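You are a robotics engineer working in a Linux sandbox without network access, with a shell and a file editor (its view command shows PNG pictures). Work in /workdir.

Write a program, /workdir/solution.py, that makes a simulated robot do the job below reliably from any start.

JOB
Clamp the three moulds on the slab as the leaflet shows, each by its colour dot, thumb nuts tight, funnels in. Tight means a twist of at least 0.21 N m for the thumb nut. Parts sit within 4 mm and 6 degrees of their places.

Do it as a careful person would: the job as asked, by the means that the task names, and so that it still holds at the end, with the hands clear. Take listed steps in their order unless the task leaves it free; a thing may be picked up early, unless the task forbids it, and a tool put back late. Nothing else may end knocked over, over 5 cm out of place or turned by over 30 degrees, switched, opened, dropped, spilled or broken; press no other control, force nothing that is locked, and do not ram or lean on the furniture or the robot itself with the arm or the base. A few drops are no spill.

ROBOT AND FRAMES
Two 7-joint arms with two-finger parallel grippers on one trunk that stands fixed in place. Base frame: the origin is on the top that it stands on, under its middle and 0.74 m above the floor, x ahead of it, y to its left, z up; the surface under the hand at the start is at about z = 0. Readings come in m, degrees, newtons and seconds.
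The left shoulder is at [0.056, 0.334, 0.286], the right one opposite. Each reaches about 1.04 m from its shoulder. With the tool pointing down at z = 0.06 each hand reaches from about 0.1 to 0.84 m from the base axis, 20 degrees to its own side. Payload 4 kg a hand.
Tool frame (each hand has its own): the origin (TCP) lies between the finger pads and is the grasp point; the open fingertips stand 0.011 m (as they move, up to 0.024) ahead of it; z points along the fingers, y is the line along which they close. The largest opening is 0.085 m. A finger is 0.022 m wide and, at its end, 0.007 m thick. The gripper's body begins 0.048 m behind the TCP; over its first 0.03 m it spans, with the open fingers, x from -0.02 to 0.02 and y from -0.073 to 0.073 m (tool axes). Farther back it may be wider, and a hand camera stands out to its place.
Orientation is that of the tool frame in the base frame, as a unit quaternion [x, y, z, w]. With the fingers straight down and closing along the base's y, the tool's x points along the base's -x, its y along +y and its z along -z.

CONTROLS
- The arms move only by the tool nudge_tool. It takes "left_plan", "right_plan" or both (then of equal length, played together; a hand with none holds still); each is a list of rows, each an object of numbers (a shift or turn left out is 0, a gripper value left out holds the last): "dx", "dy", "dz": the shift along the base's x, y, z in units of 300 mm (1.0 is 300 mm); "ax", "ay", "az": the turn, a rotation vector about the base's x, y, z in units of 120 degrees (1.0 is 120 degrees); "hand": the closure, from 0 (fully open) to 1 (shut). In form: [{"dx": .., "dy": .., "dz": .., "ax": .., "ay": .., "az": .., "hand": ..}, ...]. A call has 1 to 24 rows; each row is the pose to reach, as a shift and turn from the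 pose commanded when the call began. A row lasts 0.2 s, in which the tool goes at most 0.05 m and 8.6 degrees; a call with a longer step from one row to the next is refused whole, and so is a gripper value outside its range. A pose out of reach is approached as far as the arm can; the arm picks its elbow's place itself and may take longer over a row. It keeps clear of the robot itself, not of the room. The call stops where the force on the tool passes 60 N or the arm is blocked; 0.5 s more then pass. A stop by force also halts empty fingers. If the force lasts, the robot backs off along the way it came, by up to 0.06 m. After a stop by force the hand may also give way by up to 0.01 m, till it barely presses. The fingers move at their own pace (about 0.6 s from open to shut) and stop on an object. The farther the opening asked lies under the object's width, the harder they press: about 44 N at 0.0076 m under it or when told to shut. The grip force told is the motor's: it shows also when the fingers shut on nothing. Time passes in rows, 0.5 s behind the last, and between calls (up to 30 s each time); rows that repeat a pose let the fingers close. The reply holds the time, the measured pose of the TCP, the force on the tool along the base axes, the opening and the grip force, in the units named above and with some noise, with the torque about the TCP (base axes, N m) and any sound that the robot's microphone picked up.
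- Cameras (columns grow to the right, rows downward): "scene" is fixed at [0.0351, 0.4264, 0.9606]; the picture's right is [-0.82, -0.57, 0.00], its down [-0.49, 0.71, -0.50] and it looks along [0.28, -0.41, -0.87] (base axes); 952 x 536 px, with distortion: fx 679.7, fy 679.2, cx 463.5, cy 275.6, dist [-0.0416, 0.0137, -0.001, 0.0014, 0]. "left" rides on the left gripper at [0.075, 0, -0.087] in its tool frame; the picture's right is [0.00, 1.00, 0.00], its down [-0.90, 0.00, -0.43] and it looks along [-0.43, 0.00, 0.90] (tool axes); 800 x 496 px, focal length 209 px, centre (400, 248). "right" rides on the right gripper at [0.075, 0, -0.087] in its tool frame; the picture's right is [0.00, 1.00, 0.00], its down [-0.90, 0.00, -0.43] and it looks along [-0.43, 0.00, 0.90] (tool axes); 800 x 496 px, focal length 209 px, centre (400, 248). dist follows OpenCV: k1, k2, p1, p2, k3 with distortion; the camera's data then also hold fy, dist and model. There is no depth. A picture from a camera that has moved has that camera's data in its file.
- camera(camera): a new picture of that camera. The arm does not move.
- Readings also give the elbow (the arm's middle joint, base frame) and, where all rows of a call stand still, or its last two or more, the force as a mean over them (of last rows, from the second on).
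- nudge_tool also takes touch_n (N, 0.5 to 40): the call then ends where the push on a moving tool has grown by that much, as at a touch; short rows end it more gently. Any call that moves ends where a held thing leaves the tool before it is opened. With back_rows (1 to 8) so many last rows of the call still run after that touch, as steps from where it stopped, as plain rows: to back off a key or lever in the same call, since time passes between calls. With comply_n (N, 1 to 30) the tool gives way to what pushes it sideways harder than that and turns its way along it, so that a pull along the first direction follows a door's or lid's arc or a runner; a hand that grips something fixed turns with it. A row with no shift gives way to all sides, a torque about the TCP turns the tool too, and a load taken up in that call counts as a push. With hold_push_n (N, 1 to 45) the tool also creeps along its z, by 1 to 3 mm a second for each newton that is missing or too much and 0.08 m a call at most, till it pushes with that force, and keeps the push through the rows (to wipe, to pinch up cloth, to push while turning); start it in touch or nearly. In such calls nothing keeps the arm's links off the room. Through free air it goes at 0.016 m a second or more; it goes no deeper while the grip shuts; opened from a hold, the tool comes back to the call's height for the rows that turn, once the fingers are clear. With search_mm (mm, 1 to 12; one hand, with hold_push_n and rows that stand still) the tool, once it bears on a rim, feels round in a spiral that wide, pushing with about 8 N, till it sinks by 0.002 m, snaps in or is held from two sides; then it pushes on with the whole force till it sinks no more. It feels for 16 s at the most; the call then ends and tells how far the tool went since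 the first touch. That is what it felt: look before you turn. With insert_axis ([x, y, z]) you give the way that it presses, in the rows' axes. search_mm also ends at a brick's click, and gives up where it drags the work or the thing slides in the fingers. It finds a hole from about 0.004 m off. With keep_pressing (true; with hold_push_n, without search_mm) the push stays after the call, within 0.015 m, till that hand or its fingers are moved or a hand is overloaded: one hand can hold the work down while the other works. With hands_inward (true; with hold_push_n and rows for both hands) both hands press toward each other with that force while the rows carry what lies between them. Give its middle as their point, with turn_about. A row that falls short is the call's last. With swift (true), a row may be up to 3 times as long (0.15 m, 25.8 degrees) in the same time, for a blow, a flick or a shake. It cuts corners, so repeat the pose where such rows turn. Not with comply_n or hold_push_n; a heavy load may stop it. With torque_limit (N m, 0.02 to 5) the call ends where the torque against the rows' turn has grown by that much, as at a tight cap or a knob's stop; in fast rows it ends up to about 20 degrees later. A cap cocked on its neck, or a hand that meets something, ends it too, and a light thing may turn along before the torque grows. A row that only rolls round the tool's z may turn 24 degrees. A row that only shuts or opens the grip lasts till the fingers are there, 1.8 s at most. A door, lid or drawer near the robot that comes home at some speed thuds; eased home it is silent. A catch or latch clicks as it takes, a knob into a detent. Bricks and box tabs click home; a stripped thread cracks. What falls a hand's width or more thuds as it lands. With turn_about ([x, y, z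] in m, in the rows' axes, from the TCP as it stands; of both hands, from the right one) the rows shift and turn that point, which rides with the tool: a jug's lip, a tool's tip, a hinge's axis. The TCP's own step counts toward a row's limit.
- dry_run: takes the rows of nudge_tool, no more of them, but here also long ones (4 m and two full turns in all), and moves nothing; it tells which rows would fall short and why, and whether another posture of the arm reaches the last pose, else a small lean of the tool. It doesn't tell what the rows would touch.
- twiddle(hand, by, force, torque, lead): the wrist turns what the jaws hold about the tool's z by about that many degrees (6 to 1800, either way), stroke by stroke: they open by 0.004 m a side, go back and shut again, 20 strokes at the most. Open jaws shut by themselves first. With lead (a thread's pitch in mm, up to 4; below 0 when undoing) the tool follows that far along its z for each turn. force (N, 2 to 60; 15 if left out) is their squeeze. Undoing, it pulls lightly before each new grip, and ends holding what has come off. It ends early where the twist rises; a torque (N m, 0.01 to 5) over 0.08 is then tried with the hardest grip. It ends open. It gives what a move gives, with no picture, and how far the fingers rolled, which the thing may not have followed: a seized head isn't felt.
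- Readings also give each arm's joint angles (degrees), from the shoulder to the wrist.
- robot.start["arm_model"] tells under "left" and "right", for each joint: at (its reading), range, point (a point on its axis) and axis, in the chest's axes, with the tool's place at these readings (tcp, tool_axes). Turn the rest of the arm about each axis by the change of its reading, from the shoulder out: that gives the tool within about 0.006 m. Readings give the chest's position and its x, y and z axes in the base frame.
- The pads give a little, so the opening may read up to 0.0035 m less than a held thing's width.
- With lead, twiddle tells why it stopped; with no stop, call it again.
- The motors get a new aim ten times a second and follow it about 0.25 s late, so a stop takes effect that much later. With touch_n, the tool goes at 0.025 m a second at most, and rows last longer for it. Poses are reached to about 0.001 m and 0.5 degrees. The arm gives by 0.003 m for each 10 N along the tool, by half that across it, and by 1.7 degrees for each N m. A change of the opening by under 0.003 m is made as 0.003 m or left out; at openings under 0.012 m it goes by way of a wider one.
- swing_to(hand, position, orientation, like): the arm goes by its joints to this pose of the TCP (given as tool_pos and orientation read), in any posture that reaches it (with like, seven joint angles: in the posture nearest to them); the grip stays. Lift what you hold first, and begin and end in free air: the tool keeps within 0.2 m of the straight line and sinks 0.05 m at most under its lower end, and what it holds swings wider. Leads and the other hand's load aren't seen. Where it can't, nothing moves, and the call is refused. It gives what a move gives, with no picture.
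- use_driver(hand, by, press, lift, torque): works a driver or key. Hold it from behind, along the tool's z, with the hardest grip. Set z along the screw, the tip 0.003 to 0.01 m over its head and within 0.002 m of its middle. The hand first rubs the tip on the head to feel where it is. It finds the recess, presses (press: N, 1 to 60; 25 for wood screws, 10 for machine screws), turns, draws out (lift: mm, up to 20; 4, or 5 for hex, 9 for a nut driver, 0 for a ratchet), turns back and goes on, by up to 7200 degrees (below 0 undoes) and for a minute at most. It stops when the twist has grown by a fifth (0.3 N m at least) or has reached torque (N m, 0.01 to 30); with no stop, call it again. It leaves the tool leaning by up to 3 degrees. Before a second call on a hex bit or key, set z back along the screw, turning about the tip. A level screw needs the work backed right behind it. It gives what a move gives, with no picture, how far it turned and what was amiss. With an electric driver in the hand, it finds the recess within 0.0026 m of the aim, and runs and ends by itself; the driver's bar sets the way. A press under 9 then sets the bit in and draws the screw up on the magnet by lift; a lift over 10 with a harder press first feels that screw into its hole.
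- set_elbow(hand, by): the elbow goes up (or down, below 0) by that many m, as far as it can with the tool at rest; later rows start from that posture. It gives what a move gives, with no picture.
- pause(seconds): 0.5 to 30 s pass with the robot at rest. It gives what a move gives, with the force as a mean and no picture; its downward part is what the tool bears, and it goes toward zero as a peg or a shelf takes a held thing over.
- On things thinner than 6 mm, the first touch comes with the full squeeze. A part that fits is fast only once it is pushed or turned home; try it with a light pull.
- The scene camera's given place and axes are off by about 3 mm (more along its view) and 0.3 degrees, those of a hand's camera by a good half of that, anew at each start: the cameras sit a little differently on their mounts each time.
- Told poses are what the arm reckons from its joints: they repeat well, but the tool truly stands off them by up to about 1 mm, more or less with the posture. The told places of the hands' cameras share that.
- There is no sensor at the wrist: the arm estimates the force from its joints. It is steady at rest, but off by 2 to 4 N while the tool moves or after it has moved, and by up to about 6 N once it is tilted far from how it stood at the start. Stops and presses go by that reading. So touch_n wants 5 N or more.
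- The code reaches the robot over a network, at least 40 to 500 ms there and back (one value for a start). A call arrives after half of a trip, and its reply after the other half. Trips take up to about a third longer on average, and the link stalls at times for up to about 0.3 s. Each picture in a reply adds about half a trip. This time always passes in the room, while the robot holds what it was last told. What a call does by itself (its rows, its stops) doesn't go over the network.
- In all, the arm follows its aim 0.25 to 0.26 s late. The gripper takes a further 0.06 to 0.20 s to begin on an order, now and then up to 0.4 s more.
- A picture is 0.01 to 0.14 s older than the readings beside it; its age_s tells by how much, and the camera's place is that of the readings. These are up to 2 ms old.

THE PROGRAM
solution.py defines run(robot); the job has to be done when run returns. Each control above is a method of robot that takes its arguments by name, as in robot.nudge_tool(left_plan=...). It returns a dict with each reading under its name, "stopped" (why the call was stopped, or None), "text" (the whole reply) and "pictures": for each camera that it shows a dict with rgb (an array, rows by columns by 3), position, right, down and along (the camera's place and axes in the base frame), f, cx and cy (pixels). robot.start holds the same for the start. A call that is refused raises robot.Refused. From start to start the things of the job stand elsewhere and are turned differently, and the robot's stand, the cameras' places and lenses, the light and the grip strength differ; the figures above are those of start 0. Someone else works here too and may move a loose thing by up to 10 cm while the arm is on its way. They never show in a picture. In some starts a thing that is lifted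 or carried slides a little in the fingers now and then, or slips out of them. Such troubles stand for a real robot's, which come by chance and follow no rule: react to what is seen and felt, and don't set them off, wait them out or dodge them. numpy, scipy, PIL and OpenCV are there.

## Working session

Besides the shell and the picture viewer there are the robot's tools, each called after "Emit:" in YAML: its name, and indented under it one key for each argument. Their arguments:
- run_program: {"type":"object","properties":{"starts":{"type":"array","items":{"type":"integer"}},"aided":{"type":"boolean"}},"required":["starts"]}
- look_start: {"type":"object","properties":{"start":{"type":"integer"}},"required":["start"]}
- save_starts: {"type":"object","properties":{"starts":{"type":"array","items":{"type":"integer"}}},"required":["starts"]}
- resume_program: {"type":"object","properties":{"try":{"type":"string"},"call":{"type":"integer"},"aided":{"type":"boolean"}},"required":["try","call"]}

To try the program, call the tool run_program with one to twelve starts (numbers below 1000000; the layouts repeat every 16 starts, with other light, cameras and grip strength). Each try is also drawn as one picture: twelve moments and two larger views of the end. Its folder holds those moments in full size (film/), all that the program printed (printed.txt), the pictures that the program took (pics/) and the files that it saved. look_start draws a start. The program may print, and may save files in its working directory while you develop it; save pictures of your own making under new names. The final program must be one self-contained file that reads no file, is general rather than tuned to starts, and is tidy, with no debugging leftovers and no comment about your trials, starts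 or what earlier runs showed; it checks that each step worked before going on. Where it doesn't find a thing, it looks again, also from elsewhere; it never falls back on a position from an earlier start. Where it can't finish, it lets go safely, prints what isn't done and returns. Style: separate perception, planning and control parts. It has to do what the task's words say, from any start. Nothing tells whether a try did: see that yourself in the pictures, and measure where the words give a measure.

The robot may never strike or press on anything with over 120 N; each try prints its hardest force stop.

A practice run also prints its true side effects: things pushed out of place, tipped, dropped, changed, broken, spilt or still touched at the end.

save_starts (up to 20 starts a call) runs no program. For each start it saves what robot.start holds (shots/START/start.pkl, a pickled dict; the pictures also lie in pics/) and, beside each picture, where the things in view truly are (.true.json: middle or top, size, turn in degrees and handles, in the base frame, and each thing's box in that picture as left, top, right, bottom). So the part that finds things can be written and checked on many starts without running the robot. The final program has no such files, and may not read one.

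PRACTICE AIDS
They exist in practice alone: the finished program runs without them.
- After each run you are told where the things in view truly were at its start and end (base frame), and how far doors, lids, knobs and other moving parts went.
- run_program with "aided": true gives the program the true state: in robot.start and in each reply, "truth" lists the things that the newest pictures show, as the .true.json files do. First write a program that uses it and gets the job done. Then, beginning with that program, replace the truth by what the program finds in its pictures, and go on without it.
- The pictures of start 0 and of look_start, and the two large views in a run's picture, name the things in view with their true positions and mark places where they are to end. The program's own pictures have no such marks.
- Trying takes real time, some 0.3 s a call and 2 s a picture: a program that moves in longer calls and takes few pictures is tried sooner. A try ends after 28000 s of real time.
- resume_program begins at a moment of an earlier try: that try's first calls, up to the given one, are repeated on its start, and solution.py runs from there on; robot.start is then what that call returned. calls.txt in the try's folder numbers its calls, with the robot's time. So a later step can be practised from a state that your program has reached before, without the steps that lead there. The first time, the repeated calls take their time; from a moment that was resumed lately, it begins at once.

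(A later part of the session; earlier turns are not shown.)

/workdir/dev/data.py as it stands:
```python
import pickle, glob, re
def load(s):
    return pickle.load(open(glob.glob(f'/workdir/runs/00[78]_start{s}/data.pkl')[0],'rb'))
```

```bash
cd /workdir; cat src/30_perception.py src/38_bench.py
```

```text
# ============================================================================
# Perception: pictures, colours and the fit of a part's outline
# ============================================================================

# Each material's tint: the logarithms of red and of blue over green.
TINTS = {"table": (-0.24, -0.22), "grey": (-0.01, -0.01), "wood": (0.22, -0.39), "brown": (0.36, -0.34),
         "yellow": (0.26, -1.1), "pink": (0.62, 0.25), "blue": (-0.72, 0.3), "teal": (-0.55, -0.07)}
MATERIALS = list(TINTS)
UNSEEN = 255


class View:
    """A picture from a hand's camera, with its place and the robot's parts that block it."""

    def __init__(self, picture, place, tool, blockers):
        self.place, self.tool, self.blockers = place, tool, blockers
        self.focal, self.centre = picture["f"], np.array([picture["cx"], picture["cy"]]) - 0.5
        self.image = cv2.GaussianBlur(picture["rgb"].astype(np.float32), (0, 0), 0.6)
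        soft = cv2.GaussianBlur(self.image, (0, 0), 0.6) + 4
        tint, tints = np.log(soft[..., ::2] / soft[..., 1:2]), np.array(list(TINTS.values()), np.float32)
        table, self.table_level = tints[0], 90.0
        for radius in (0.16, 0.08):
            near = np.linalg.norm(tint[::4, ::4] - table, axis=2) < radius
            if near.sum() > 300:
                table, self.table_level = np.median(tint[::4, ::4][near], 0), np.median(soft[::4, ::4, 1][near])
        self.labels = ((tint + tints[0] - table) @ tints.T - (tints ** 2).sum(1) / 2).argmax(2).astype(np.uint8)

    @property
    def eye(self):
        return self.place[:3, 3]

    def depth(self, points):
        return (points - self.eye) @ self.place[:3, 2]

    def project(self, points):
        local = (points - self.eye) @ self.place[:3, :3]
        return self.focal * local[..., :2] / np.maximum(local[..., 2:], 1e-3) + self.centre

    def shows(self, points, solids=(), grow=0.0015):
        """Whether each point is in the picture, with neither the robot nor a solid before it."""
        pixels = self.project(points)
        shown = (self.depth(points) > 0.03) & ((pixels > 3) & (pixels < np.array(self.image.shape[1::-1]) - 4)).all(1)
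        for solid in itertools.chain(self.blockers, solids):
            if shown.any():
                shown[shown] = ~solid.hides(self.eye, points[shown], grow)
        return shown

    def colours(self, pixels):
        return cv2.remap(self.image, pixels.astype(np.float32), None, cv2.INTER_CUBIC, borderMode=cv2.BORDER_REPLICATE)

    @cached_property
    def open_labels(self):
        """The labels, with UNSEEN wherever the robot hides the table."""
        height, width = self.labels.shape
        pixels = np.stack(np.meshgrid(np.arange(1.5, width, 4), np.arange(1.5, height, 4)), -1)
        rays = np.dstack([(pixels - self.centre) / self.focal, np.ones(pixels.shape[:2])]) @ self.place[:3, :3].T
        ground = self.eye + rays * (self.eye[2] / np.maximum(-rays[..., 2:], 0.15))
        shown = self.shows(ground.reshape(-1, 3), grow=0.003).reshape(ground.shape[:2]).astype(np.uint8)
        return np.where(cv2.resize(shown, (width, height), interpolation=cv2.INTER_NEAREST), self.labels, UNSEEN)

    def labels_at(self, points, labels=None):
        labels = self.open_labels if labels is None else labels
        return cv2.remap(labels, self.project(points).astype(np.float32), None, cv2.INTER_NEAREST, borderValue=UNSEEN)

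    def is_made_of(self, material, pixels):
        columns, rows = np.moveaxis(np.clip(np.rint(pixels), 0, np.array(self.labels.shape[::-1]) - 1).astype(int), -1, 0)
        return self.labels[rows, columns] == MATERIALS.index(material)


class Trace:
    """A thing's outline as some views should show it, with the edges found across each of its points."""

    STEP = 0.25  # pixels between the samples across the outline

    def __init__(self, views, thing, solids, reach):
        self.offsets = np.arange(-reach, reach + self.STEP, self.STEP)
        parts = [self.sample(view, thing, solids) for view in views]
        self.points, self.slopes, self.contrast, self.strength, self.inside = (np.concatenate(part) for part in zip(*parts))
        self.view_index = np.repeat(np.arange(len(views)), [len(part[0]) for part in parts])

    def sample(self, view, thing, solids):
        rows = thing.shape.outline(apply(inverse(thing.pose), view.eye))
        rows = rows[view.shows(apply(thing.pose, rows[:, :3]), solids)]
        if not len(rows):
            return (np.zeros((0, 3)),) * 2 + (np.zeros((0, len(self.offsets))),) * 3
        points, rotation = apply(thing.pose, rows[:, :3]), thing.pose[:3, :3]
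        pixels = view.project(points)
        rates = (view.project(points[:, None] + 1e-5 * np.eye(3)) - pixels[:, None]) / 1e-5
        normals = unit(np.einsum("ni,nij->nj", rows[:, 3:6] @ rotation.T, rates))[:, ::-1] * [1, -1]
        slopes = np.einsum("nij,nj->ni", rates, normals)
        outward = np.where((slopes * (rows[:, 6:9] @ rotation.T)).sum(1, keepdims=True) < 0, -1, 1)
        normals, slopes = normals * outward, slopes * outward

        def across(extra):
            return pixels[:, None] + (self.offsets + extra)[:, None] * normals[:, None]

        inner, outer = view.colours(across(-0.5)), view.colours(across(0.5))
        contrast = np.linalg.norm(outer - inner, axis=2)
        relative = contrast / ((inner + outer).mean(2) / 2 + 25)
        inside = view.is_made_of(thing.material, across(-1.5)) | view.is_made_of(thing.material, across(-2.5))
        outside = ~view.is_made_of(thing.material, across(2.5)) | (rows[:, 9:] > 0)
        strength = relative / (relative + 0.12) * (0.25 + inside * (0.4 + 0.35 * outside))
        return points, slopes, contrast, strength, inside

    def rates(self, frame):
        """Pixels by which each point crosses its edge for a shift along and a turn about a frame's axes."""
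        return np.hstack([self.slopes @ frame[:3, :3], np.cross(self.points - frame[:3, 3], self.slopes) @ frame[:3, :3]])

    def search(self, rates, spread):
        """The step, within about twice the spread, that lays the outline on the strongest edges."""
        random = np.random.default_rng(0)
        pick = slice(None, None, len(rates) // 200 + 1)
        rates, rows = rates[pick], np.arange(len(rates[pick]))
        steps = random.standard_normal((2400, 6)) * spread * np.linspace(0, 1.3, 2400)[:, None] ** 0.3
        for blur in (2.0, 1.2, 0.6, 0.3):
            strength = ndimage.gaussian_filter1d(self.strength[pick], blur / self.STEP, axis=1)
            index = np.clip(np.rint((steps @ rates.T - self.offsets[0]) / self.STEP), 0, len(self.offsets) - 1)
            score = strength[rows, index.astype(int)].mean(1) - 0.002 * ((steps / spread) ** 2).sum(1)
            best = steps[np.argsort(-score)[:30]]
            scatter = np.linalg.cholesky(np.linalg.inv(rates.T @ rates / len(rates) / (0.4 * blur) ** 2 + np.diag(4 / spread ** 2)))
            steps = np.vstack([best, np.repeat(best, 30, 0) + random.standard_normal((900, 6)) @ scatter.T])
        return best[0]

    def edges(self, width):
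        """Each point's offset to its nearest clear edge, and that edge's weight."""
        peaks = (self.contrast == ndimage.maximum_filter1d(self.contrast, 5, axis=1)) * self.strength
        peaks = peaks * np.exp(-0.5 * (self.offsets / width) ** 2)
        rows, index = np.arange(len(peaks)), peaks[:, 2:-2].argmax(1) + 2
        before, at, after = (self.contrast[rows, index + step] for step in (-2, 0, 2))
        fine = np.clip((before - after) / np.minimum(2 * (before - 2 * at + after), -1e-6), -0.5, 0.5)
        return self.offsets[index] + 2 * self.STEP * fine, self.strength[rows, index]

    def solve(self, rates, spread, drift, width):
        """The robust least-squares step towards the edges, and its covariance; drift is the step so far."""
        offsets, weights = self.edges(width)
        step = np.zeros(len(spread))
        for _ in range(5):
            trust = weights ** 2 / (1 + ((offsets - rates @ step) / (0.6 * width)) ** 2) ** 2 / 0.4 ** 2
            covariance = np.linalg.inv(rates.T @ (rates * trust[:, None]) + np.diag(spread ** -2.0))
            step = covariance @ (rates.T @ (trust * offsets) - drift / spread ** 2)
        return step, covariance

    def agreement(self):
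        """The share of the outline that lies on an edge, with the thing's colour inside it."""
        offsets, weights = self.edges(1.0)
        return float(((np.abs(offsets) < 1.1) & (weights > 0.2)).mean())


@dataclass
class Fit:
    pose: np.ndarray
    agreement: float = 0.0
    points: int = 0
    errors: np.ndarray = field(default_factory=lambda: np.full(6, np.inf))


def spread_of(x, y, z, about_x, about_y, about_z):
    """Standard deviations along and about a frame's axes, from millimetres and degrees."""
    return np.r_[np.array([x, y, z]) / 1000, np.radians([about_x, about_y, about_z])]


def fit_outline(views, thing, solids, spread, frame=None):
    """Fit a thing to the views, moving it along and about a frame's axes (by default the base's, at its middle)."""
    trial = Thing(thing.kind, thing.pose, thing.colour)
    frame = pose(thing.middle) if frame is None else frame
    radius = np.linalg.norm(thing.shape.size) / 2
    nearest = max(min(np.linalg.norm(view.eye - thing.middle) for view in views), 0.08)
    wide = np.clip(2.2 * (spread[:3].max() + radius * spread[3:].max()) * views[0].focal / nearest, 4, 30)
    drift = np.zeros(6)
    for reach, width in ((wide, None), (5, None), (3, 1.2), (3, 0.8), (3, 0.6)):
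        trace = Trace(views, trial, solids, reach)
        if len(trace.points) < 8:
            return Fit(thing.pose)
        rates = trace.rates(frame)
        if width is None:
            step = trace.search(rates, spread if reach == wide else np.minimum(spread, spread_of(1, 1, 1, 2, 2, 2)))
        else:
            step, covariance = trace.solve(rates, spread, drift, width)
        drift += step
        trial.pose = frame @ twist(drift) @ inverse(frame) @ thing.pose
    return Fit(trial.pose, trace.agreement(), len(trace.points), np.sqrt(np.diag(covariance)))


# ============================================================================
# Perception: keeping track of the parts
# ============================================================================

PARTS = ([(kind, "") for kind in ("slab", "frame", "bar", "holder", "nut", "nut", "funnel", "funnel", "funnel")]
         + [(kind, colour) for kind in ("block", "cover") for colour in COLOURS])


def is_lying(thing):
    return tilt_of(thing.pose) > 30


def levelled(thing, place):
    """A fitted pose without the lean that a part at rest cannot have."""
    if thing.kind == "funnel" and tilt_of(place) > 30:
        axis = place[:3, 2]
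        return lying_funnel(apply(place, CUP * Z), np.degrees(np.arctan2(axis[1], axis[0])), tilt_of(place))
    middle = thing.shape.size[2] / 2 * Z
    return pose(apply(place, middle) - middle) @ turn(Z, yaw_of(place))


class Bench:
    """Where the parts are, as last seen."""

    def __init__(self):
        self.things, self.clutter, self.dots = [], None, None

    def all(self, kind, colour=""):
        return [thing for thing in self.things if (thing.kind, thing.colour) == (kind, colour)]

    def one(self, kind, colour=""):
        return next(iter(self.all(kind, colour)), None)

    def missing(self):
        wanted = list(PARTS)
        for thing in self.things:
            if (thing.kind, thing.colour) in wanted:
                wanted.remove((thing.kind, thing.colour))
        return wanted

    def near(self, place, reach, *without):
        """The solids of the things within reach of a point."""
        return solids_of([thing for thing in self.things if np.linalg.norm(thing.middle - place)
                          < reach + thing.shape.size[0] / 2], *without)

    def find_missing(self, views, area=WORK_AREA, held=()):
        found = Finder(views, area, self.things).find(self.missing())
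        for thing in found:
            thing.pose = self.at_rest(thing, thing.pose)
            if self.clutter:
                self.clutter.forget(thing)
        self.things += found
        if self.one("slab") and not self.dots:
            self.dots = read_dots(views, self.one("slab"))

    def map_clutter(self, views):
        self.things = [thing for thing in self.things if thing.kind != "leaflet"]
        self.things += filter(None, [Clutter(views, self.things).find_leaflet(views)])
        self.clutter = Clutter(views, self.things)

    def at_rest(self, thing, place):
        """A fitted pose, levelled and set on what bears it."""
        place = levelled(thing, place)
        if tilt_of(place) < 1:
            height = support_under(place[:3, 3], self.things) if thing.kind == "funnel" else 0.0
            if abs(place[2, 3] - height) < 0.005:
                place[2, 3] = height
        return place

    def measure(self, view, thing, spread, extra=()):
        solids = self.near((view.eye + thing.middle) / 2, 0.2, thing) + list(extra)
        return fit_outline([view], thing, solids, spread)

    def check_loose(self, view, thing, trusted):
        """Fit a loose part anew; returns whether it is there, or None if too little of it shows."""
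        if thing.kind == "funnel":
            spread = spread_of(4, 4, 4, 6, 6, 10) if is_lying(thing) else spread_of(4, 4, 1, 0.2, 0.2, 0.2)
        else:
            spread = spread_of(4, 4, 0.7, 0.2, 0.2, 2 if thing.shape.size[0] > 0.1 else 6)
        fit = self.measure(view, thing, spread)
        if fit.points < 0.6 * len(thing.shape.outline(apply(inverse(thing.pose), view.eye))) and not (trusted and fit.points > 30):
            return None
        if fit.agreement < GOOD_AGREEMENT - 0.1:
            return False
        if trusted or (fit.agreement > 0.8 and fit.errors[:2].max() < 0.001):
            thing.pose = self.at_rest(thing, fit.pose)
        return True

    def review(self, view, focus):
        """Check the loose parts about one of them, and look for any that has gone; returns whether that one showed."""
        around = [thing for thing in self.things if not thing.fitted and thing.kind not in ("leaflet", "slab")
                  and np.linalg.norm(thing.middle - focus.middle) < 0.15 + thing.shape.size[0] / 2]
        there = {thing: self.check_loose(view, thing, thing is focus) for thing in sorted(around, key=lambda t: -t.shape.size[0])}
        self.things = [thing for thing in self.things if there.get(thing) is not False]
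        if self.missing():
            self.find_missing([view], [span(0.5, middle) for middle in focus.middle[:2]])
        return bool(there[focus])

    def move_slab(self, place):
        slab = self.one("slab")
        motion = place @ inverse(slab.pose)
        for thing in [slab] + [thing for thing in self.things if thing.fitted]:
            thing.pose = motion @ thing.pose

    def track(self, view, anchor):
        """Fit the thing that takes a part anew, after the slab if it sits on that; returns whether it showed."""
        slab, shown = self.one("slab"), False
        if anchor is slab or anchor.fitted:
            fit = self.measure(view, slab, spread_of(2.5, 2.5, 0.5, 0.08, 0.08, 0.8))
            LOG("slab fit %.2f" % fit.agreement, fit.points, D(*difference(slab.pose, fit.pose)), (fit.errors * [1e3, 1e3, 1e3, 57, 57, 57]).round(2))
            shown = fit.points >= 40 and fit.agreement > GOOD_AGREEMENT
            if shown:
                self.move_slab(fit.pose)
        if anchor is not slab:
            play = 0.4 if anchor.fitted else 3
            fit = self.measure(view, anchor, spread_of(play, play, 0.3, 0.05, 0.05, play / anchor.shape.size[0] / 12))
            LOG("anchor fit %.2f" % fit.agreement, fit.points, D(*difference(anchor.pose, fit.pose)), (fit.errors * [1e3, 1e3, 1e3, 57, 57, 57]).round(2))
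            if fit.points >= 30 and fit.agreement > GOOD_AGREEMENT:
                anchor.pose, shown = fit.pose, True
        return shown


def estimate_mount(views, slab, solids):
    """How a hand's camera is off its told place, from views of the slab with the hand turned differently."""
    places = [view.place for view in views]
    trial, spread = Thing("slab", slab.pose), np.r_[spread_of(9, 9, 0.01, 0.03, 0.03, 3), spread_of(2, 2, 2, 0.3, 0.3, 0.3)]
    fits = [fit_outline([view], slab, solids, spread_of(5, 5, 2.5, 0.3, 0.3, 1.5)) for view in views]
    drift = np.zeros(12)
    for width in (None, 1.5, 1.0, 0.7, 0.6):
        if width is None:
            trace = [Trace([view], Thing("slab", fit.pose), solids, 3) for view, fit in zip(views, fits)]
            rates = np.vstack([np.hstack([part.rates(slab.pose), -part.rates(view.place)]) for part, view in zip(trace, views)])
            offsets = np.concatenate([(part.slopes * (part.points - apply(slab.pose @ inverse(fit.pose), part.points))).sum(1)
                                      for part, fit in zip(trace, fits)])
            drift += np.linalg.solve(rates.T @ rates + np.diag(0.16 / spread ** 2), rates.T @ offsets)
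        else:
            trace = Trace(views, trial, solids, 4)
            of_camera = np.array([trace.rates(view.place) for view in views])[trace.view_index, np.arange(len(trace.points))]
            drift += trace.solve(np.hstack([trace.rates(slab.pose), -of_camera]), spread, drift, width)[0]
        trial.pose = slab.pose @ twist(drift[:6])
        for view, place in zip(views, places):
            view.place = place @ twist(drift[6:])
    return (twist(drift[6:]), trial.pose) if trace.agreement() > GOOD_AGREEMENT else None
```

```bash
cd /workdir; cat src/40_planning.py src/45_transfers.py
```

```text
# ============================================================================
# Planning: kinematics, clearance, routes and the choice of grasps
# ============================================================================

SWIVELS = np.array([0, 15, -15, 30, -30, 50, -50, 70, -70])


class Chain:
    """One arm's kinematics; joint angles are in radians, one posture to a row."""

    def __init__(self, model, chest):
        self.reference, self.limits = np.radians(model["at"]), np.radians(model["range"])
        self.points, self.axes = np.array(model["point"]) + chest, unit(model["axis"])
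        self.cross = np.array([np.cross(np.eye(3), axis) for axis in self.axes])
        self.tool = pose(np.array(model["tcp"]) + chest, Rotation.from_matrix(np.array(model["tool_axes"]).T).as_matrix())
        points, axes, tool = (value[0] for value in self.forward(np.zeros((1, 7))))
        self.signs, self.upright_tool = np.sign([axes[i, 2 - i % 2] for i in range(7)]), tool[:3, :3]
        self.shoulder = np.r_[points[0, :2], points[1, 2]]
        self.upper, self.fore, self.hand = np.diff([points[1, 2], points[3, 2], points[5, 2], tool[2, 3]])
        self.column = Solid.rod(self.shoulder * [1, 1, 0], self.shoulder, 0.05)

    def forward(self, joints):
        """Each joint's point and axis, and the tool's pose."""
        change, link = joints - self.reference, np.tile(np.eye(4), (len(joints), 1, 1))
        points, axes = np.empty((2, len(joints), 7, 3))
        for i, cross in enumerate(self.cross):
            rotation = link[:, :3, :3]
            points[:, i], axes[:, i] = rotation @ self.points[i] + link[:, :3, 3], rotation @ self.axes[i]
            sine, cosine = np.sin(change[:, i, None, None]), np.cos(change[:, i, None, None])
            rotation[:] = rotation @ (np.eye(3) + sine * cross + (1 - cosine) * (cross @ cross))
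            link[:, :3, 3] = points[:, i] - rotation @ self.points[i]
        return points, axes, link @ self.tool

    def tool_at(self, joints):
        return self.forward(joints[None])[2][0]

    def follow(self, joints, target, rounds=3):
        """The postures after the least joint motion to a pose, and whether each is valid there."""
        for _ in range(rounds):
            points, axes, tool = self.forward(joints)
            rotation = Rotation.from_matrix(target[:3, :3] @ tool[:, :3, :3].transpose(0, 2, 1)).as_rotvec()
            error = np.hstack([target[:3, 3] - tool[:, :3, 3], rotation])
            rates = np.concatenate([np.cross(axes, tool[:, None, :3, 3] - points), axes], 2)
            normal = rates.transpose(0, 2, 1) @ rates + 1e-5 * np.eye(6)
            joints = joints + (rates @ np.linalg.solve(normal, error[..., None]))[..., 0]
        return joints, (np.abs(error).max(1) < 0.002) & (self.leeway(joints) > 2)

    def leeway(self, joints):
        """Degrees from the nearest joint limit or from the straight wrist and elbow."""
        to_limit = np.minimum(joints - self.limits[:, 0], self.limits[:, 1] - joints).min(-1)
        return np.degrees(np.minimum(to_limit, np.minimum(np.abs(joints[..., 5]) - 0.1, joints[..., 3] - 0.25)))

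    def postures(self, target):
        """Postures that reach a pose, from elbow up to elbow well aside, with their swivels."""
        wrist = target[:3, 3] - self.hand * target[:3, 2] - self.shoulder
        reach = np.linalg.norm(wrist)
        if not 0.235 < reach < self.upper + self.fore - 0.004:
            return np.zeros((0, 7)), np.zeros(0)
        cosine = (self.upper ** 2 + reach ** 2 - self.fore ** 2) / (2 * self.upper * reach)
        aside, swivel = unit(np.cross(Z, wrist)), np.radians(SWIVELS)[:, None]
        outward = np.cos(swivel) * np.cross(wrist / reach, aside) + np.sin(swivel) * aside
        upper = cosine * wrist / reach + np.sqrt(1 - cosine ** 2) * outward
        fore = unit(wrist - self.upper * upper)
        hinge = unit(np.cross(upper, fore))
        shoulder = euler_zyz(np.stack([np.cross(hinge, upper), hinge, upper], 2))
        leaning_back = np.abs(shoulder[:, 2]) > 2.2
        shoulder[leaning_back] = shoulder[leaning_back] * [1, -1, 1] - np.pi * np.sign(shoulder[leaning_back]) * [1, 0, 1]
        hand = euler_zyz(np.stack([np.cross(hinge, fore), hinge, fore], 1) @ target[:3, :3] @ self.upright_tool.T)
        joints = np.column_stack([shoulder, np.arccos((upper * fore).sum(1)), hand]) * self.signs
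        joints, valid = self.follow(joints, target, 5)
        return joints[valid], SWIVELS[valid]

    def blockers(self, joints):
        """Generous solids about the column, the upper arm, the forearm and the hand."""
        points, _, tool = (value[0] for value in self.forward(joints[None]))
        return [Solid.rod(self.shoulder * [1, 1, 0], self.shoulder + 0.06 * Z, 0.056), Solid.rod(points[1], points[3], 0.065),
                Solid.rod(points[3], points[5], 0.06), Solid.rod(points[5], apply(tool, 0.03 * Z), 0.1)]

    def balls(self, joints, tool_balls):
        """Centres and radii of balls that cover the arm, then of those that ride on the tool."""
        points, axes, tool = self.forward(joints)
        centres = [points[:, i] + reach * axes[:, i] for i in (1, 3, 5) for reach in (-0.025, 0.025)]
        centres += [points[:, i] + share * (points[:, i + 2] - points[:, i]) for i, count in ((1, 8), (3, 7))
                    for share in np.arange(1, count) / count]
        radii = [0.056] * 4 + [0.046] * 2 + [0.053] * 7 + [0.047] * 6
        riding = tool_balls[:, :3] @ tool[:, :3, :3].transpose(0, 2, 1) + tool[:, None, :3, 3]
        return np.concatenate([np.stack(centres, 1), riding], 1), np.r_[radii, tool_balls[:, 3]]


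ARM_BALLS = 19
FAR_BALLS = np.r_[4:6, 16:ARM_BALLS]  # the arm's balls that can meet its own column


def euler_zyz(rotations):
    return np.column_stack([np.arctan2(rotations[:, 1, 2], rotations[:, 0, 2]),
                            np.arccos(np.clip(rotations[:, 2, 2], -1, 1)),
                            np.arctan2(rotations[:, 2, 1], -rotations[:, 2, 0])])


def load_balls(kind, in_tool):
    """Small balls along the edges of a held part, in the tool frame."""
    points = SHAPES[kind].edges[::4, :3]
    return np.column_stack([apply(in_tool, points), np.full(len(points), 0.001)])


class Space:
    """What one arm has to keep clear of."""

    def __init__(self, chain, things, clutter, other_chain, other_joints):
        self.chain, self.clutter = chain, clutter
        self.solids = [solid for thing in things for solid in thing.solids()]
        self.centres = np.array([solid.place[:3, 3] for solid in self.solids]).reshape(-1, 3)
        self.extents = np.array([np.linalg.norm(solid.half) for solid in self.solids])
        self.body = TRUNK + [other_chain.column]
        centres, radii = other_chain.balls(other_joints[None], hand_balls(FULL_OPENING))
        self.other = np.column_stack([centres[0], radii])[radii > 0.012]

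    def room(self, joints, tool_balls):
        """For each posture, the least free distance; the arm and the robot's body count with margins."""
        centres, radii = self.chain.balls(joints, tool_balls)
        padded = radii + np.where(np.arange(len(radii)) < ARM_BALLS, 0.012, np.where(radii > 0.02, 0.005, 0))
        gaps = np.minimum(centres[..., 2], self.clutter.gap(centres) if self.clutter else 1)
        gaps = np.minimum(gaps, np.minimum(centres[..., 0] + 0.35, 0.92 - np.abs(centres[..., 1])))
        low = (centres[..., 2] - padded).min(0) < 0.32
        if low.any() and self.solids:
            points = centres[:, low]
            outside = np.maximum(points.min((0, 1)) - self.centres, self.centres - points.max((0, 1))).max(1)
            for index in np.flatnonzero(outside < self.extents + 0.1):
                gaps[:, low] = np.minimum(gaps[:, low], self.solids[index].gap(points))
        body = np.min([solid.gap(centres) for solid in self.body], 0)
        far = np.r_[FAR_BALLS, ARM_BALLS:len(radii)]
        body[:, far] = np.minimum(body[:, far], self.chain.column.gap(centres[:, far]))
        big = radii > 0.012
        apart = np.linalg.norm(centres[:, big, None] - self.other[:, :3], axis=3) - self.other[:, 3]
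        body[:, big] = np.minimum(body[:, big], apart.min(2) - 0.02)
        return np.minimum(gaps - padded, body - radii - 0.008).min(1)

    def glide(self, joints, start, end, tool_balls):
        """The postures after a straight move of the tool, and the room on the way (-1 if it fails)."""
        offset, rotation = difference(start, end)
        steps = int(max(np.linalg.norm(offset) / 0.015, np.linalg.norm(rotation) / 5)) + 1
        way, valid = [joints], np.ones(len(joints), bool)
        for step in range(1, steps + 1):
            joints, reached = self.chain.follow(joints, between(start, end, step / steps))
            way.append(joints)
            valid &= reached
        room = self.room(np.concatenate(way), tool_balls).reshape(steps + 1, -1).min(0)
        return joints, np.where(valid, room, -1.0)

    def can_swing(self, start, end, tool_balls, margin):
        """Whether the joints can go straight from one posture to another."""
        steps = int(np.abs((end - start) * [1, 1, 1, 1, 0.6, 0.6, 0.4]).max() / 0.035) + 3
        way = np.linspace(start, end, steps)
        tools = self.chain.forward(way)[2]
        if (tools[:, 2, 2] > max(tools[0, 2, 2], tools[-1, 2, 2], -0.8) + 0.15).any():
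            return False
        needed = np.minimum(margin, self.room(way[[0, -1]], tool_balls) - 0.003)
        eased = np.array([np.linalg.norm(tools[:, :3, 3] - tools[i, :3, 3], axis=1) for i in (0, -1)])
        needed = np.minimum(margin, (needed[:, None] + 0.25 * eased).min(0))
        return all((self.room(way[i::4], tool_balls) > needed[i::4]).all() for i in range(min(4, steps)))

    def route(self, start, end, tool_balls, margin=0.022):
        """Postures to swing through, ending with the given one, or None."""
        def free(first, second):
            return self.can_swing(first, second, tool_balls, margin)

        if free(start, end):
            return [end]
        stops = self.raised([start, (start + end) / 2, end])
        stops = [stop for stop in stops if self.room(stop[None], tool_balls)[0] > margin]
        nodes, links = [start] + stops + [end], {}
        lengths = np.abs(np.array(nodes)[:, None] - np.array(nodes)).max(2) + 0.25
        lengths[0, -1] = lengths[-1, 0] = 0
        for _ in range(150):
            before = shortest_path(lengths, directed=False, indices=0, return_predecessors=True)[1]
            path = [len(nodes) - 1]
            while before[path[0]] >= 0:
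                path.insert(0, before[path[0]])
            if len(path) == 1:
                return None
            for pair in zip(path, path[1:]):
                if pair not in links:
                    links[pair] = free(nodes[pair[0]], nodes[pair[1]])
                if not links[pair]:
                    lengths[pair] = lengths[pair[::-1]] = 0
                    break
            else:
                return [nodes[index] for index in path[1:]]
        return None

    def raised(self, postures):
        """Possible stops on a route: above the given postures, and drawn to a handy reach."""
        stops = []
        for joints in postures:
            tool = self.chain.tool_at(joints)
            outward = (tool[:3, 3] - self.chain.shoulder) * [1, 1, 0]
            for rise, reach in itertools.product((0.04, 0.1, 0.2, 0.32), (None, 0.3, 0.48)):
                target = shift(z=rise) @ tool
                if reach is not None:
                    target = inverse(along(-tool[:3, 2])) @ pose(rotation=tool[:3, :3])
                    target[:3, 3] = tool[:3, 3] + unit(outward) * reach - outward + rise * Z
                moved = joints[None]
                for share in (0.25, 0.5, 0.75, 1):
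                    moved, valid = self.chain.follow(moved, between(tool, target, share))
                if valid[0]:
                    stops.append(moved[0])
        return stops

    def stances(self, target, rise, tool_balls):
        """The postures from which the tool can go straight down by rise to a pose, with their costs."""
        joints, swivels = self.chain.postures(target)
        if len(joints):
            valid = self.room(joints, tool_balls) > 0
            joints, swivels = joints[valid], swivels[valid]
        if not len(joints):
            return joints, np.zeros(0)
        above, room = self.glide(joints, target, shift(z=rise) @ target, tool_balls)
        lifted = joints + 0.25 * (above - joints)
        spare = np.minimum(self.room(lifted, tool_balls), self.room(above, tool_balls))
        leeway = np.minimum(self.chain.leeway(joints), self.chain.leeway(above))
        costs = np.abs(swivels) / 60 + np.maximum(0, 15 - leeway) / 6 + np.maximum(0, 0.012 - spare) / 0.006
        return above[room > 0], costs[room > 0]


@dataclass(eq=False)
class Grasp:
    tool: np.ndarray  # the tool's pose in the part's frame
    width: float
    cost: float


@dataclass
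class Seat:
    """Where a part goes: poses on an anchor (or on the table), and how deep it slides in."""

    anchor: Thing | None
    places: list
    depth: float = 0.0

    def pose(self, place):
        return self.anchor.pose @ place if self.anchor else place


@dataclass(eq=False)
class Stance:
    """An arm's posture straight above a pose of the tool, and the opening that fits there."""

    joints: np.ndarray
    tool: np.ndarray
    rise: float
    opening: float
    cost: float


@dataclass
class Transfer:
    side: str
    grasp: Grasp
    pick: Stance
    put: Stance
    seat: Seat
    place: np.ndarray
    cost: float


def turns_of(place, count):
    return [place @ turn(Z, yaw) for yaw in np.arange(count) * 360 / count]


def grasps_of(thing):
    """The ways to take a part: across its sides, with the hand leaning about the closing line."""
    length, width = thing.shape.size[:2]
    pitches, offsets, closings = (0, 15, -15, 30, -30, 45, -45, 58, -58), (0,), [(0, width), (180, width)]
    floor = {"frame": 0.0025, "bar": 0.0025, "block": RAIL + 0.0025}.get(thing.kind, 0.0045)
    if thing.kind in ("frame", "bar"):
        offsets = (0, 0.03, -0.03, 0.06, -0.06)
    elif thing.kind in ("block", "cover"):
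        closings += [(90, length), (270, length)]
    elif thing.kind == "nut":
        closings = [(yaw, width) for yaw in range(0, 360, 60)]
    elif is_lying(thing):
        pitches, offsets = [sign * pitch for pitch in range(10, 120, 12) for sign in (1, -1)], (0, -0.007)
    else:
        closings = [(yaw, width) for yaw in range(0, 360, 30)]
    grasps = []
    for (yaw, across), pitch, offset in itertools.product(closings, pitches, offsets):
        tool, lean = turn(Z, yaw) @ DOWN @ turn(Y, pitch), np.radians(pitch)
        if thing.kind == "funnel":
            depth, point = 0.009, (0, 0, CUP + offset)
        else:
            depth, point = 0.005, (offset, 0, floor + 0.005 * np.cos(lean) + FINGER_WIDTH / 2 * abs(np.sin(lean)))
        tool = pose(point) @ tool @ shift(z=depth - finger_reach(across))
        cost = abs(offset) / (0.005 if thing.kind == "funnel" else 0.03) + (across != width)
        grasps.append(Grasp(tool, across, cost))
    return grasps


class Planner:
    """Chooses the arm, the grasp and the postures for moving one part; the idle arm is taken to be parked."""

    STEEPEST = 62
    CARRY_HEIGHT = STUD_TOP + 0.025

    def __init__(self, bench, chains, parks, postures, thing):
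        self.bench, self.thing, self.postures, self.known = bench, thing, postures, {}
        self.others = [other for other in bench.things if other is not thing]
        self.spaces = {side: Space(chains[side], self.others, bench.clutter, chains[other], parks[other])
                       for side, other in itertools.permutations(chains)}

    def stances(self, side, place, grasp, taking):
        """The stances for taking the part from a place or for leaving it there, the best first."""
        tool = place @ grasp.tool
        key = (side, taking, grasp.width, *np.round(tool[:3].ravel(), 4))
            self.known[key] = []
            lean = angle(tool[:3, 2], -Z)
            rises = (max(self.CARRY_HEIGHT - place[2, 3], 0.06), 0.045) if lean < self.STEEPEST else ()
            gaps = (0.018, 0.011, 0.006) if taking else (0.008, 0.005)
            for (lower, rise), (tighter, gap) in itertools.product(enumerate(rises), enumerate(gaps)):
                joints, costs = self.spaces[side].stances(tool, rise, hand_balls(grasp.width + gap))
                costs += (lean / 25) ** 1.5 + lower + 0.7 * tighter
                self.known[key] = [Stance(joints[i], tool, rise, grasp.width + gap, costs[i]) for i in np.argsort(costs)[:3]]
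                if len(joints):
                    break

    def transfers(self, start, seat, holds):
        """Transfers from a pose to a seat with some of these (side, grasp), the cheapest first."""
        found = []
        for side, grasp in holds:
            floor = grasp.cost + (angle((start @ grasp.tool)[:3, 2], -Z) / 25) ** 1.5
            if floor > min([transfer.cost for transfer in found], default=np.inf):
                continue
            for pick, place in itertools.product(self.stances(side, start, grasp, True), seat.places):
                for put in self.stances(side, seat.pose(place), grasp, False):
                    travel = np.abs(pick.joints - self.postures[side]).max() / 5 + np.abs(put.joints - pick.joints).max() / 3
                    found.append(Transfer(side, grasp, pick, put, seat, place, grasp.cost + pick.cost + put.cost + travel))
        return sorted(found, key=lambda transfer: transfer.cost)

    def holds(self, thing, square=False):
        """Pairs of side and grasp, those with the hand most upright first; square ones are along the part's axis."""
        grasps = [grasp for grasp in grasps_of(thing) if not square or angle(grasp.tool[:3, 2], -Z) < 1]
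        grasps.sort(key=lambda grasp: grasp.cost + angle((thing.pose @ grasp.tool)[:3, 2], -Z) / 25)
        return [(side, grasp) for grasp in grasps for side in self.spaces]

    def routable(self, transfers):
        """The first transfer for which there are routes to the part and on to its seat."""
        for transfer in transfers[:40:2]:
            space, pick, put = self.spaces[transfer.side], transfer.pick, transfer.put
            loaded = np.vstack([hand_balls(transfer.grasp.width), load_balls(self.thing.kind, inverse(transfer.grasp.tool))])
            if (space.route(pick.joints, put.joints, loaded)
                    and space.route(self.postures[transfer.side], pick.joints, hand_balls(pick.opening))):
                return transfer
        return None

    def direct(self, seat):
        square = self.thing.kind == "nut" and seat.anchor is not None
        return self.routable(self.transfers(self.thing.pose, seat, self.holds(self.thing, square)))

    def relay(self, seat):
        """A transfer to a free spot on the table from which the part can be taken to its seat."""
        takes = [(stances[0].cost + grasp.cost, side, grasp) for side, grasp in self.holds(self.thing)
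                 if (stances := self.stances(side, self.thing.pose, grasp, True))]
        takes = [hold[1:] for hold in sorted(takes, key=lambda hold: hold[0])[:6]]
        found = []
        for spot in self.free_spots() if takes else ():
            staged = Thing(self.thing.kind, spot)
            first = self.transfers(self.thing.pose, Seat(None, [spot]), takes)
            second = first and self.transfers(spot, seat, self.holds(staged, staged.kind == "nut")[:16])
            if second:
                first[0].cost += second[0].cost
                found.append(first[0])
            if len(found) == 8:
                break
        return self.routable(sorted(found * 2, key=lambda transfer: transfer.cost))

    def free_spots(self):
        """Poses for the part on bare table, those at a handy reach and near both ends of its way first."""
        solids, slab = solids_of(self.others) + TRUNK, self.bench.one("slab")
        solids += [space.chain.column for space in self.spaces.values()]
        rest = lying_funnel((0, 0, 0.019), 0) if is_lying(self.thing) else np.eye(4)
        spots = grid(((0.15, 0.66), (-0.55, 0.56)), 0.04).reshape(-1, 3)
        room = np.min([solid.gap(spots + 0.01 * Z) for solid in solids] + [self.bench.clutter.gap(spots)], 0)
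        reach = np.min([np.abs(np.linalg.norm((spots - space.chain.shoulder)[:, :2], axis=1) - 0.4) for space in self.spaces.values()], 0)
        costs = (np.linalg.norm(spots - self.thing.middle, axis=1) + np.linalg.norm(spots - slab.middle, axis=1)
                 + 2 * reach - 3 * np.minimum(room, 0.09))
        chosen = []
        for spot in spots[np.argsort(costs)]:
            if len(chosen) < 12 and all(np.linalg.norm(spot - other) > 0.07 for other in chosen):
                for place in turns_of(pose(spot), 8):
                    points = apply(place @ rest, self.thing.shape.edges[::2, :3])
                    clearance = min([solid.gap(points).min() for solid in solids] + [self.bench.clutter.gap(points).min()])
                    if clearance > 0.025 and self.bench.clutter.is_over_table(1.3 * points - 0.3 * spot):
                        if not chosen or (chosen[-1] != spot).any():
                            chosen.append(spot)
                        yield place @ rest
```

View /workdir/runs/009_start172/o007_stuck.jpg

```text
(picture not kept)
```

```bash
cd /workdir; ls runs/009_start172 runs/009_start172/film; tail -45 runs/009_start174/log.txt | cut -c1-170
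```

```text
runs/009_start172:
calls.txt
film
film.png
log.txt
o001.pkl
o001_pick.jpg
o002.pkl
o002_pick.jpg
o003.pkl
o003_aim.jpg
o004.pkl
o004_aim.jpg
o005.pkl
o005_aim.jpg
o006.pkl
o006_aim.jpg
o007.pkl
o007_stuck.jpg
o008.pkl
o008_aim.jpg
o009.pkl
o009_aim.jpg
o010.pkl
o010_aim.jpg
o011.pkl
o011_aim.jpg
o012.pkl
o012_stuck.jpg
o013.pkl
o013_aim.jpg
o014.pkl
o014_aim.jpg
o015.pkl
o015_aim.jpg
o016.pkl
o016_aim.jpg
o017.pkl
o017_stuck.jpg
pics
printed.txt
solution.py

runs/009_start172/film:
00_0s.png
01_15s.png
02_24s.png
03_49s.png
04_56s.png
05_67s.png
06_73s.png
07_85s.png
08_91s.png
09_104s.png
10_110s.png
11_116s.png
 112 #65   pic o010
 112 #65 line up 1.19 d[0.8 -0.7 -2.4] r[0.4 0.2 0.1]
 114 #67 in hand d[-0.2 0.1 -0.2] r[0.3 -0.5 -0.1] agr 1.00 236 [0.07 0.05 0.1  0.17 0.12 0.04]
 114 #67 slab fit 1.00 89 d[-0.2 0.5 -0.2] r[0.0 -0.0 -0.1] [0.13 0.42 0.2  0.07 0.08 0.05]
 114 #67 anchor slab d[192.7 70.8 -0.9] r[0.0 0.0 -75.3]
 114 #67   pic o011
 114 #67 line up 1.67 d[-0.6 0.4 -0.0] r[-0.2 0.2 -0.4]
 115 #69 in hand d[-0.2 0.1 -0.2] r[0.2 -0.7 -0.1] agr 1.00 235 [0.07 0.05 0.1  0.2  0.11 0.04]
 115 #69 slab fit 1.00 92 d[0.3 -0.2 0.0] r[0.0 0.0 0.0] [0.13 0.44 0.21 0.07 0.08 0.05]
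 115 #69 anchor slab d[192.9 70.7 -0.9] r[0.0 0.0 -75.2]
 115 #69   pic o012
 115 #69 line up 0.97 d[-0.1 -0.8 0.4] r[0.0 -0.1 0.1]
 116 #71 in hand d[-0.2 0.1 -0.2] r[0.1 -0.5 -0.1] agr 1.00 236 [0.07 0.05 0.11 0.18 0.12 0.04]
 116 #71 slab fit 0.98 100 d[-0.1 -0.2 -0.0] r[0.0 0.0 0.0] [0.12 0.41 0.2  0.07 0.08 0.05]
 116 #71 anchor slab d[192.9 70.4 -0.9] r[0.0 0.0 -75.2]
 116 #71   pic o013
 116 #71 line up 1.09 d[0.5 0.4 -0.4] r[-0.2 -0.1 0.2]
 120 #73 lower 0.0645 0.0 d[0.3 0.3 65.7] r[0.1 -0.1 0.2] [-2.8, 2.9, 0.7]
 122 #74   stopped nudge_tool stopped in row 6 (right hand): the force on the tool changed by as much as was asked; the commanded pose now lies on the row's line, as far 
 122 #74 lower 0.002 0.0504 d[0.4 0.6 52.4] r[-0.1 -0.2 0.2] [-2.3, 1.2, 0.6]
 122 #75   pic o014
 124 #77 in hand d[-0.1 0.1 -0.1] r[0.1 -0.9 -0.1] agr 0.99 234 [0.07 0.05 0.1  0.2  0.1  0.04]
 124 #77 slab fit 0.98 96 d[0.2 -0.1 0.2] r[0.0 0.0 0.0] [0.13 0.43 0.21 0.07 0.08 0.05]
 124 #77 anchor slab d[193.0 70.4 -0.7] r[0.1 0.0 -75.2]
 124 #77   pic o015
 124 #77 line up 0.90 d[0.1 0.3 -1.7] r[0.5 0.3 -0.2]
 125 #79 in hand d[-0.1 0.1 -0.2] r[0.1 -0.8 -0.1] agr 1.00 234 [0.07 0.05 0.1  0.19 0.1  0.04]
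 125 #79 slab fit 1.00 92 d[-0.1 -0.1 -0.1] r[0.0 0.0 -0.0] [0.13 0.44 0.2  0.07 0.08 0.05]
 125 #79 anchor slab d[192.9 70.3 -0.8] r[0.1 0.1 -75.2]
 125 #79   pic o016
 125 #79 line up 1.66 d[-0.5 -1.0 -0.2] r[-0.1 0.2 -0.2]
 126 #81 in hand d[-0.1 0.0 -0.2] r[0.0 -0.8 -0.0] agr 0.99 234 [0.07 0.05 0.1  0.2  0.11 0.04]
 126 #81 slab fit 1.00 89 d[-0.4 0.7 -0.1] r[0.0 -0.0 -0.0] [0.15 0.45 0.2  0.07 0.08 0.06]
 126 #81 anchor slab d[192.5 71.0 -0.8] r[0.1 0.1 -75.3]
 126 #81   pic o017
 126 #81 line up 1.10 d[-0.2 0.7 -0.2] r[-0.0 -0.3 0.3]
 128 #83 in hand d[-0.1 0.0 -0.1] r[0.0 -0.8 -0.0] agr 1.00 234 [0.07 0.05 0.1  0.2  0.1  0.04]
 128 #83 slab fit 1.00 93 d[0.3 -0.2 0.0] r[-0.0 -0.0 0.0] [0.13 0.42 0.2  0.07 0.08 0.05]
 128 #83 anchor slab d[192.8 70.8 -0.8] r[0.1 0.0 -75.2]
 128 #83   pic o018
 128 #83 line up 0.78 d[0.3 -0.2 0.3] r[-0.1 0.2 -0.2]
 131 #85   stopped nudge_tool stopped in row 8 (right hand): the force on the tool changed by as much as was asked; the commanded pose now lies on the row's line, as far 
 131 #85 lower 0.0645 0.006 d[0.1 -0.2 70.5] r[-0.4 0.1 -0.4] [-0.7, -0.3, -1.4]
 131 #86   pic o019
 132 #87 TROUBLE the frame does not go in
```

```bash
cd /workdir; sed -n 44,60p runs/009_start172/calls.txt | cut -c1-260; cat dev/basic.py; cat build.sh; cat dev/lib.py
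```

```text
44 86.2 s nudge_tool
45 87.1 s nudge_tool
46 87.3 s camera
47 88.4 s nudge_tool
48 88.6 s camera
49 89.7 s nudge_tool
50 89.8 s camera
51 91.0 s nudge_tool
52 93.5 s nudge_tool
53 95.2 s nudge_tool
54 95.5 s camera
55 96.9 s nudge_tool
56 97.0 s camera
57 98.1 s nudge_tool
58 98.3 s camera
59 99.3 s nudge_tool
60 99.5 s camera
import numpy as np, time, pickle, cv2
from scipy.spatial.transform import Rotation as Rot
def down(yaw):
    return Rot.from_euler('z',yaw,degrees=True)*Rot.from_quat([0,1,0,0])
class A:
    def __init__(s,robot,side):
        s.r=robot; s.side=side; s.last=robot.start; s.sync()
    def sync(s):
        s.p=np.array(s.last[s.side+'_tool_pos']); s.R=Rot.from_quat(s.last[s.side+'_orientation'])
    def go(s,p=None,R=None,hand=None,step=0.045,astep=8,hold=0,**kw):
        p=s.p if p is None else np.array(p,float); R=s.R if R is None else R
        while True:
            d=p-s.p; rv=(R*s.R.inv()).as_rotvec(degrees=True)
            n=max(1,int(np.ceil(max(np.linalg.norm(d)/step,np.linalg.norm(rv)/astep))))
            m=min(n,24-hold); rows=[]
            for i in range(1,m+1):
                f=i/n
                r=dict(zip(('dx','dy','dz','ax','ay','az'),map(float,list(d*f/0.3)+list(rv*f/120))))
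                if hand is not None: r['hand']=hand
                rows.append(r)
            rows+= [rows[-1]]*hold
            s.last=s.r.nudge_tool(**{s.side+'_plan':rows},**kw)
            if s.last['stopped']:
                print('STOP',s.last['stopped']); s.sync(); return s.last
            s.p=s.p+d*m/n; s.R=Rot.from_rotvec(rv*m/n,degrees=True)*s.R
            if m==n: return s.last
cd /workdir; cat src/*.py dev/hooks.py $1 > solution.py; python3 -m py_compile solution.py
import sys, glob, pickle, time; sys.path.insert(0,'/workdir/dev')
for _f in sorted(glob.glob('/workdir/src/*.py')): exec(compile(open(_f).read(),_f,'exec'))
from data import load
LOG=DRAW=lambda *a:None
def D(o,r): return 'd[%s] r[%s]'%(' '.join('%.1f'%v for v in np.array(o)*1e3),' '.join('%.1f'%v for v in r))
def P6(T): return D(*difference(np.eye(4),T))
_run=run
exec(open('/workdir/dev/collect.py').read().split('def run')[0])
def mkview(p,mount=np.eye(4)):
    side=p['cam']; r=p['read']
    tool=pose(r[side+'_tool_pos'],Rotation.from_quat(r[side+'_orientation']).as_matrix())
    place=pose(p['position'],Rotation.from_matrix(np.column_stack([p['right'],p['down'],p['along']])).as_matrix())
    return View(p,place@mount,tool,[s.moved(tool) for s in hand_solids(r[side+'_finger_gap'])]+TRUNK)
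def draw(view,things,scale=2,solids=()):
    im=cv2.resize((255*(view.image/255).clip(0,1)**0.75).astype(np.uint8)[:,:,::-1],None,fx=scale,fy=scale,interpolation=cv2.INTER_CUBIC)
    for t in things:
        rows=t.shape.outline(apply(inverse(t.pose),view.eye)); P=apply(t.pose,rows[:,:3])
        ok=view.shows(P,[s for o in things if o is not t for s in o.solids()]+list(solids))
        for u in view.project(P[ok]): cv2.circle(im,tuple(np.round(((u+.5)*scale-.5)*4).astype(int)),4,(0,0,255),-1,shift=2)
    return im
WANTED=[(k,'') for k in('slab','frame','bar','holder','nut','nut','funnel','funnel','funnel')]+[(k,c) for k in('block','cover') for c in COLOURS]
def mkviews(d,sel):
    ch={s:Chain(d['model'][s],np.array(d['chest'])) for s in('left','right')}; out=[]
    for p in d['shots']:
        if p['cam']=='scene' or not sel(p): continue
        v=mkview(p); v.blockers=v.blockers[:-5]+[Solid(s.place,s.half+0.006,s.is_round) for s in TRUNK]
        for s,c in ch.items():
            pts,_,tool=c.forward(np.radians(p['read'][s+'_joint angles'])[None]); pts=pts[0]
            v.blockers+=[Solid.rod(c.shoulder*[1,1,0],c.shoulder+0.06*Z,0.058),Solid.rod(pts[1],pts[3],0.065),Solid.rod(pts[3],pts[5],0.06)]
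            if s!=p['cam']: v.blockers.append(Solid.rod(pts[5],apply(tool[0],0.03*Z),0.1))
        out.append(v)
    return out
```

```bash
cd /workdir; cat > dev/exp1.py <<'EOF'
import numpy as np
from scipy.spatial.transform import Rotation as Rot
def row(o=(0,0,0),r=(0,0,0)): return dict(zip(('dx','dy','dz','ax','ay','az'),map(float,list(np.array(o)/300)+list(np.array(r)/120))))
def show(t,r,s='right'):
    print(t,'%.1f'%r['clock'],np.round(np.array(r[s+'_tool_pos'])*1e3,1),(Rot.from_quat(r[s+'_orientation'])*Rot.from_quat([0,1,0,0]).inv()).as_euler('zyx',degrees=True).round(2),r[s+'_contact_force'],r[s+'_ft_torque'],r[s+'_gripper_force'],(r['stopped'] or '')[:60])
def run(robot):
    print(list(robot.start.keys()))
    show('start',robot.start)
    for i in range(14):
        r=robot.nudge_tool(right_plan=[row((0,0,-2))]*3); show('step',r)
        if r['right_contact_force'][2]>20: break
    print(r['text'])
    r=robot.nudge_tool(right_plan=[row((0,0,-1.0*i)) for i in range(1,15)],comply_n=2,touch_n=20); show('comply',r); print(r['text'][:300])
    r=robot.nudge_tool(right_plan=[row((0,0,-1.5*i)) for i in range(1,15)],comply_n=2,touch_n=20); show('comply',r)
    robot.camera(camera='right')
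EOF
cp dev/exp1.py solution.py
```

```text
(no output)
```

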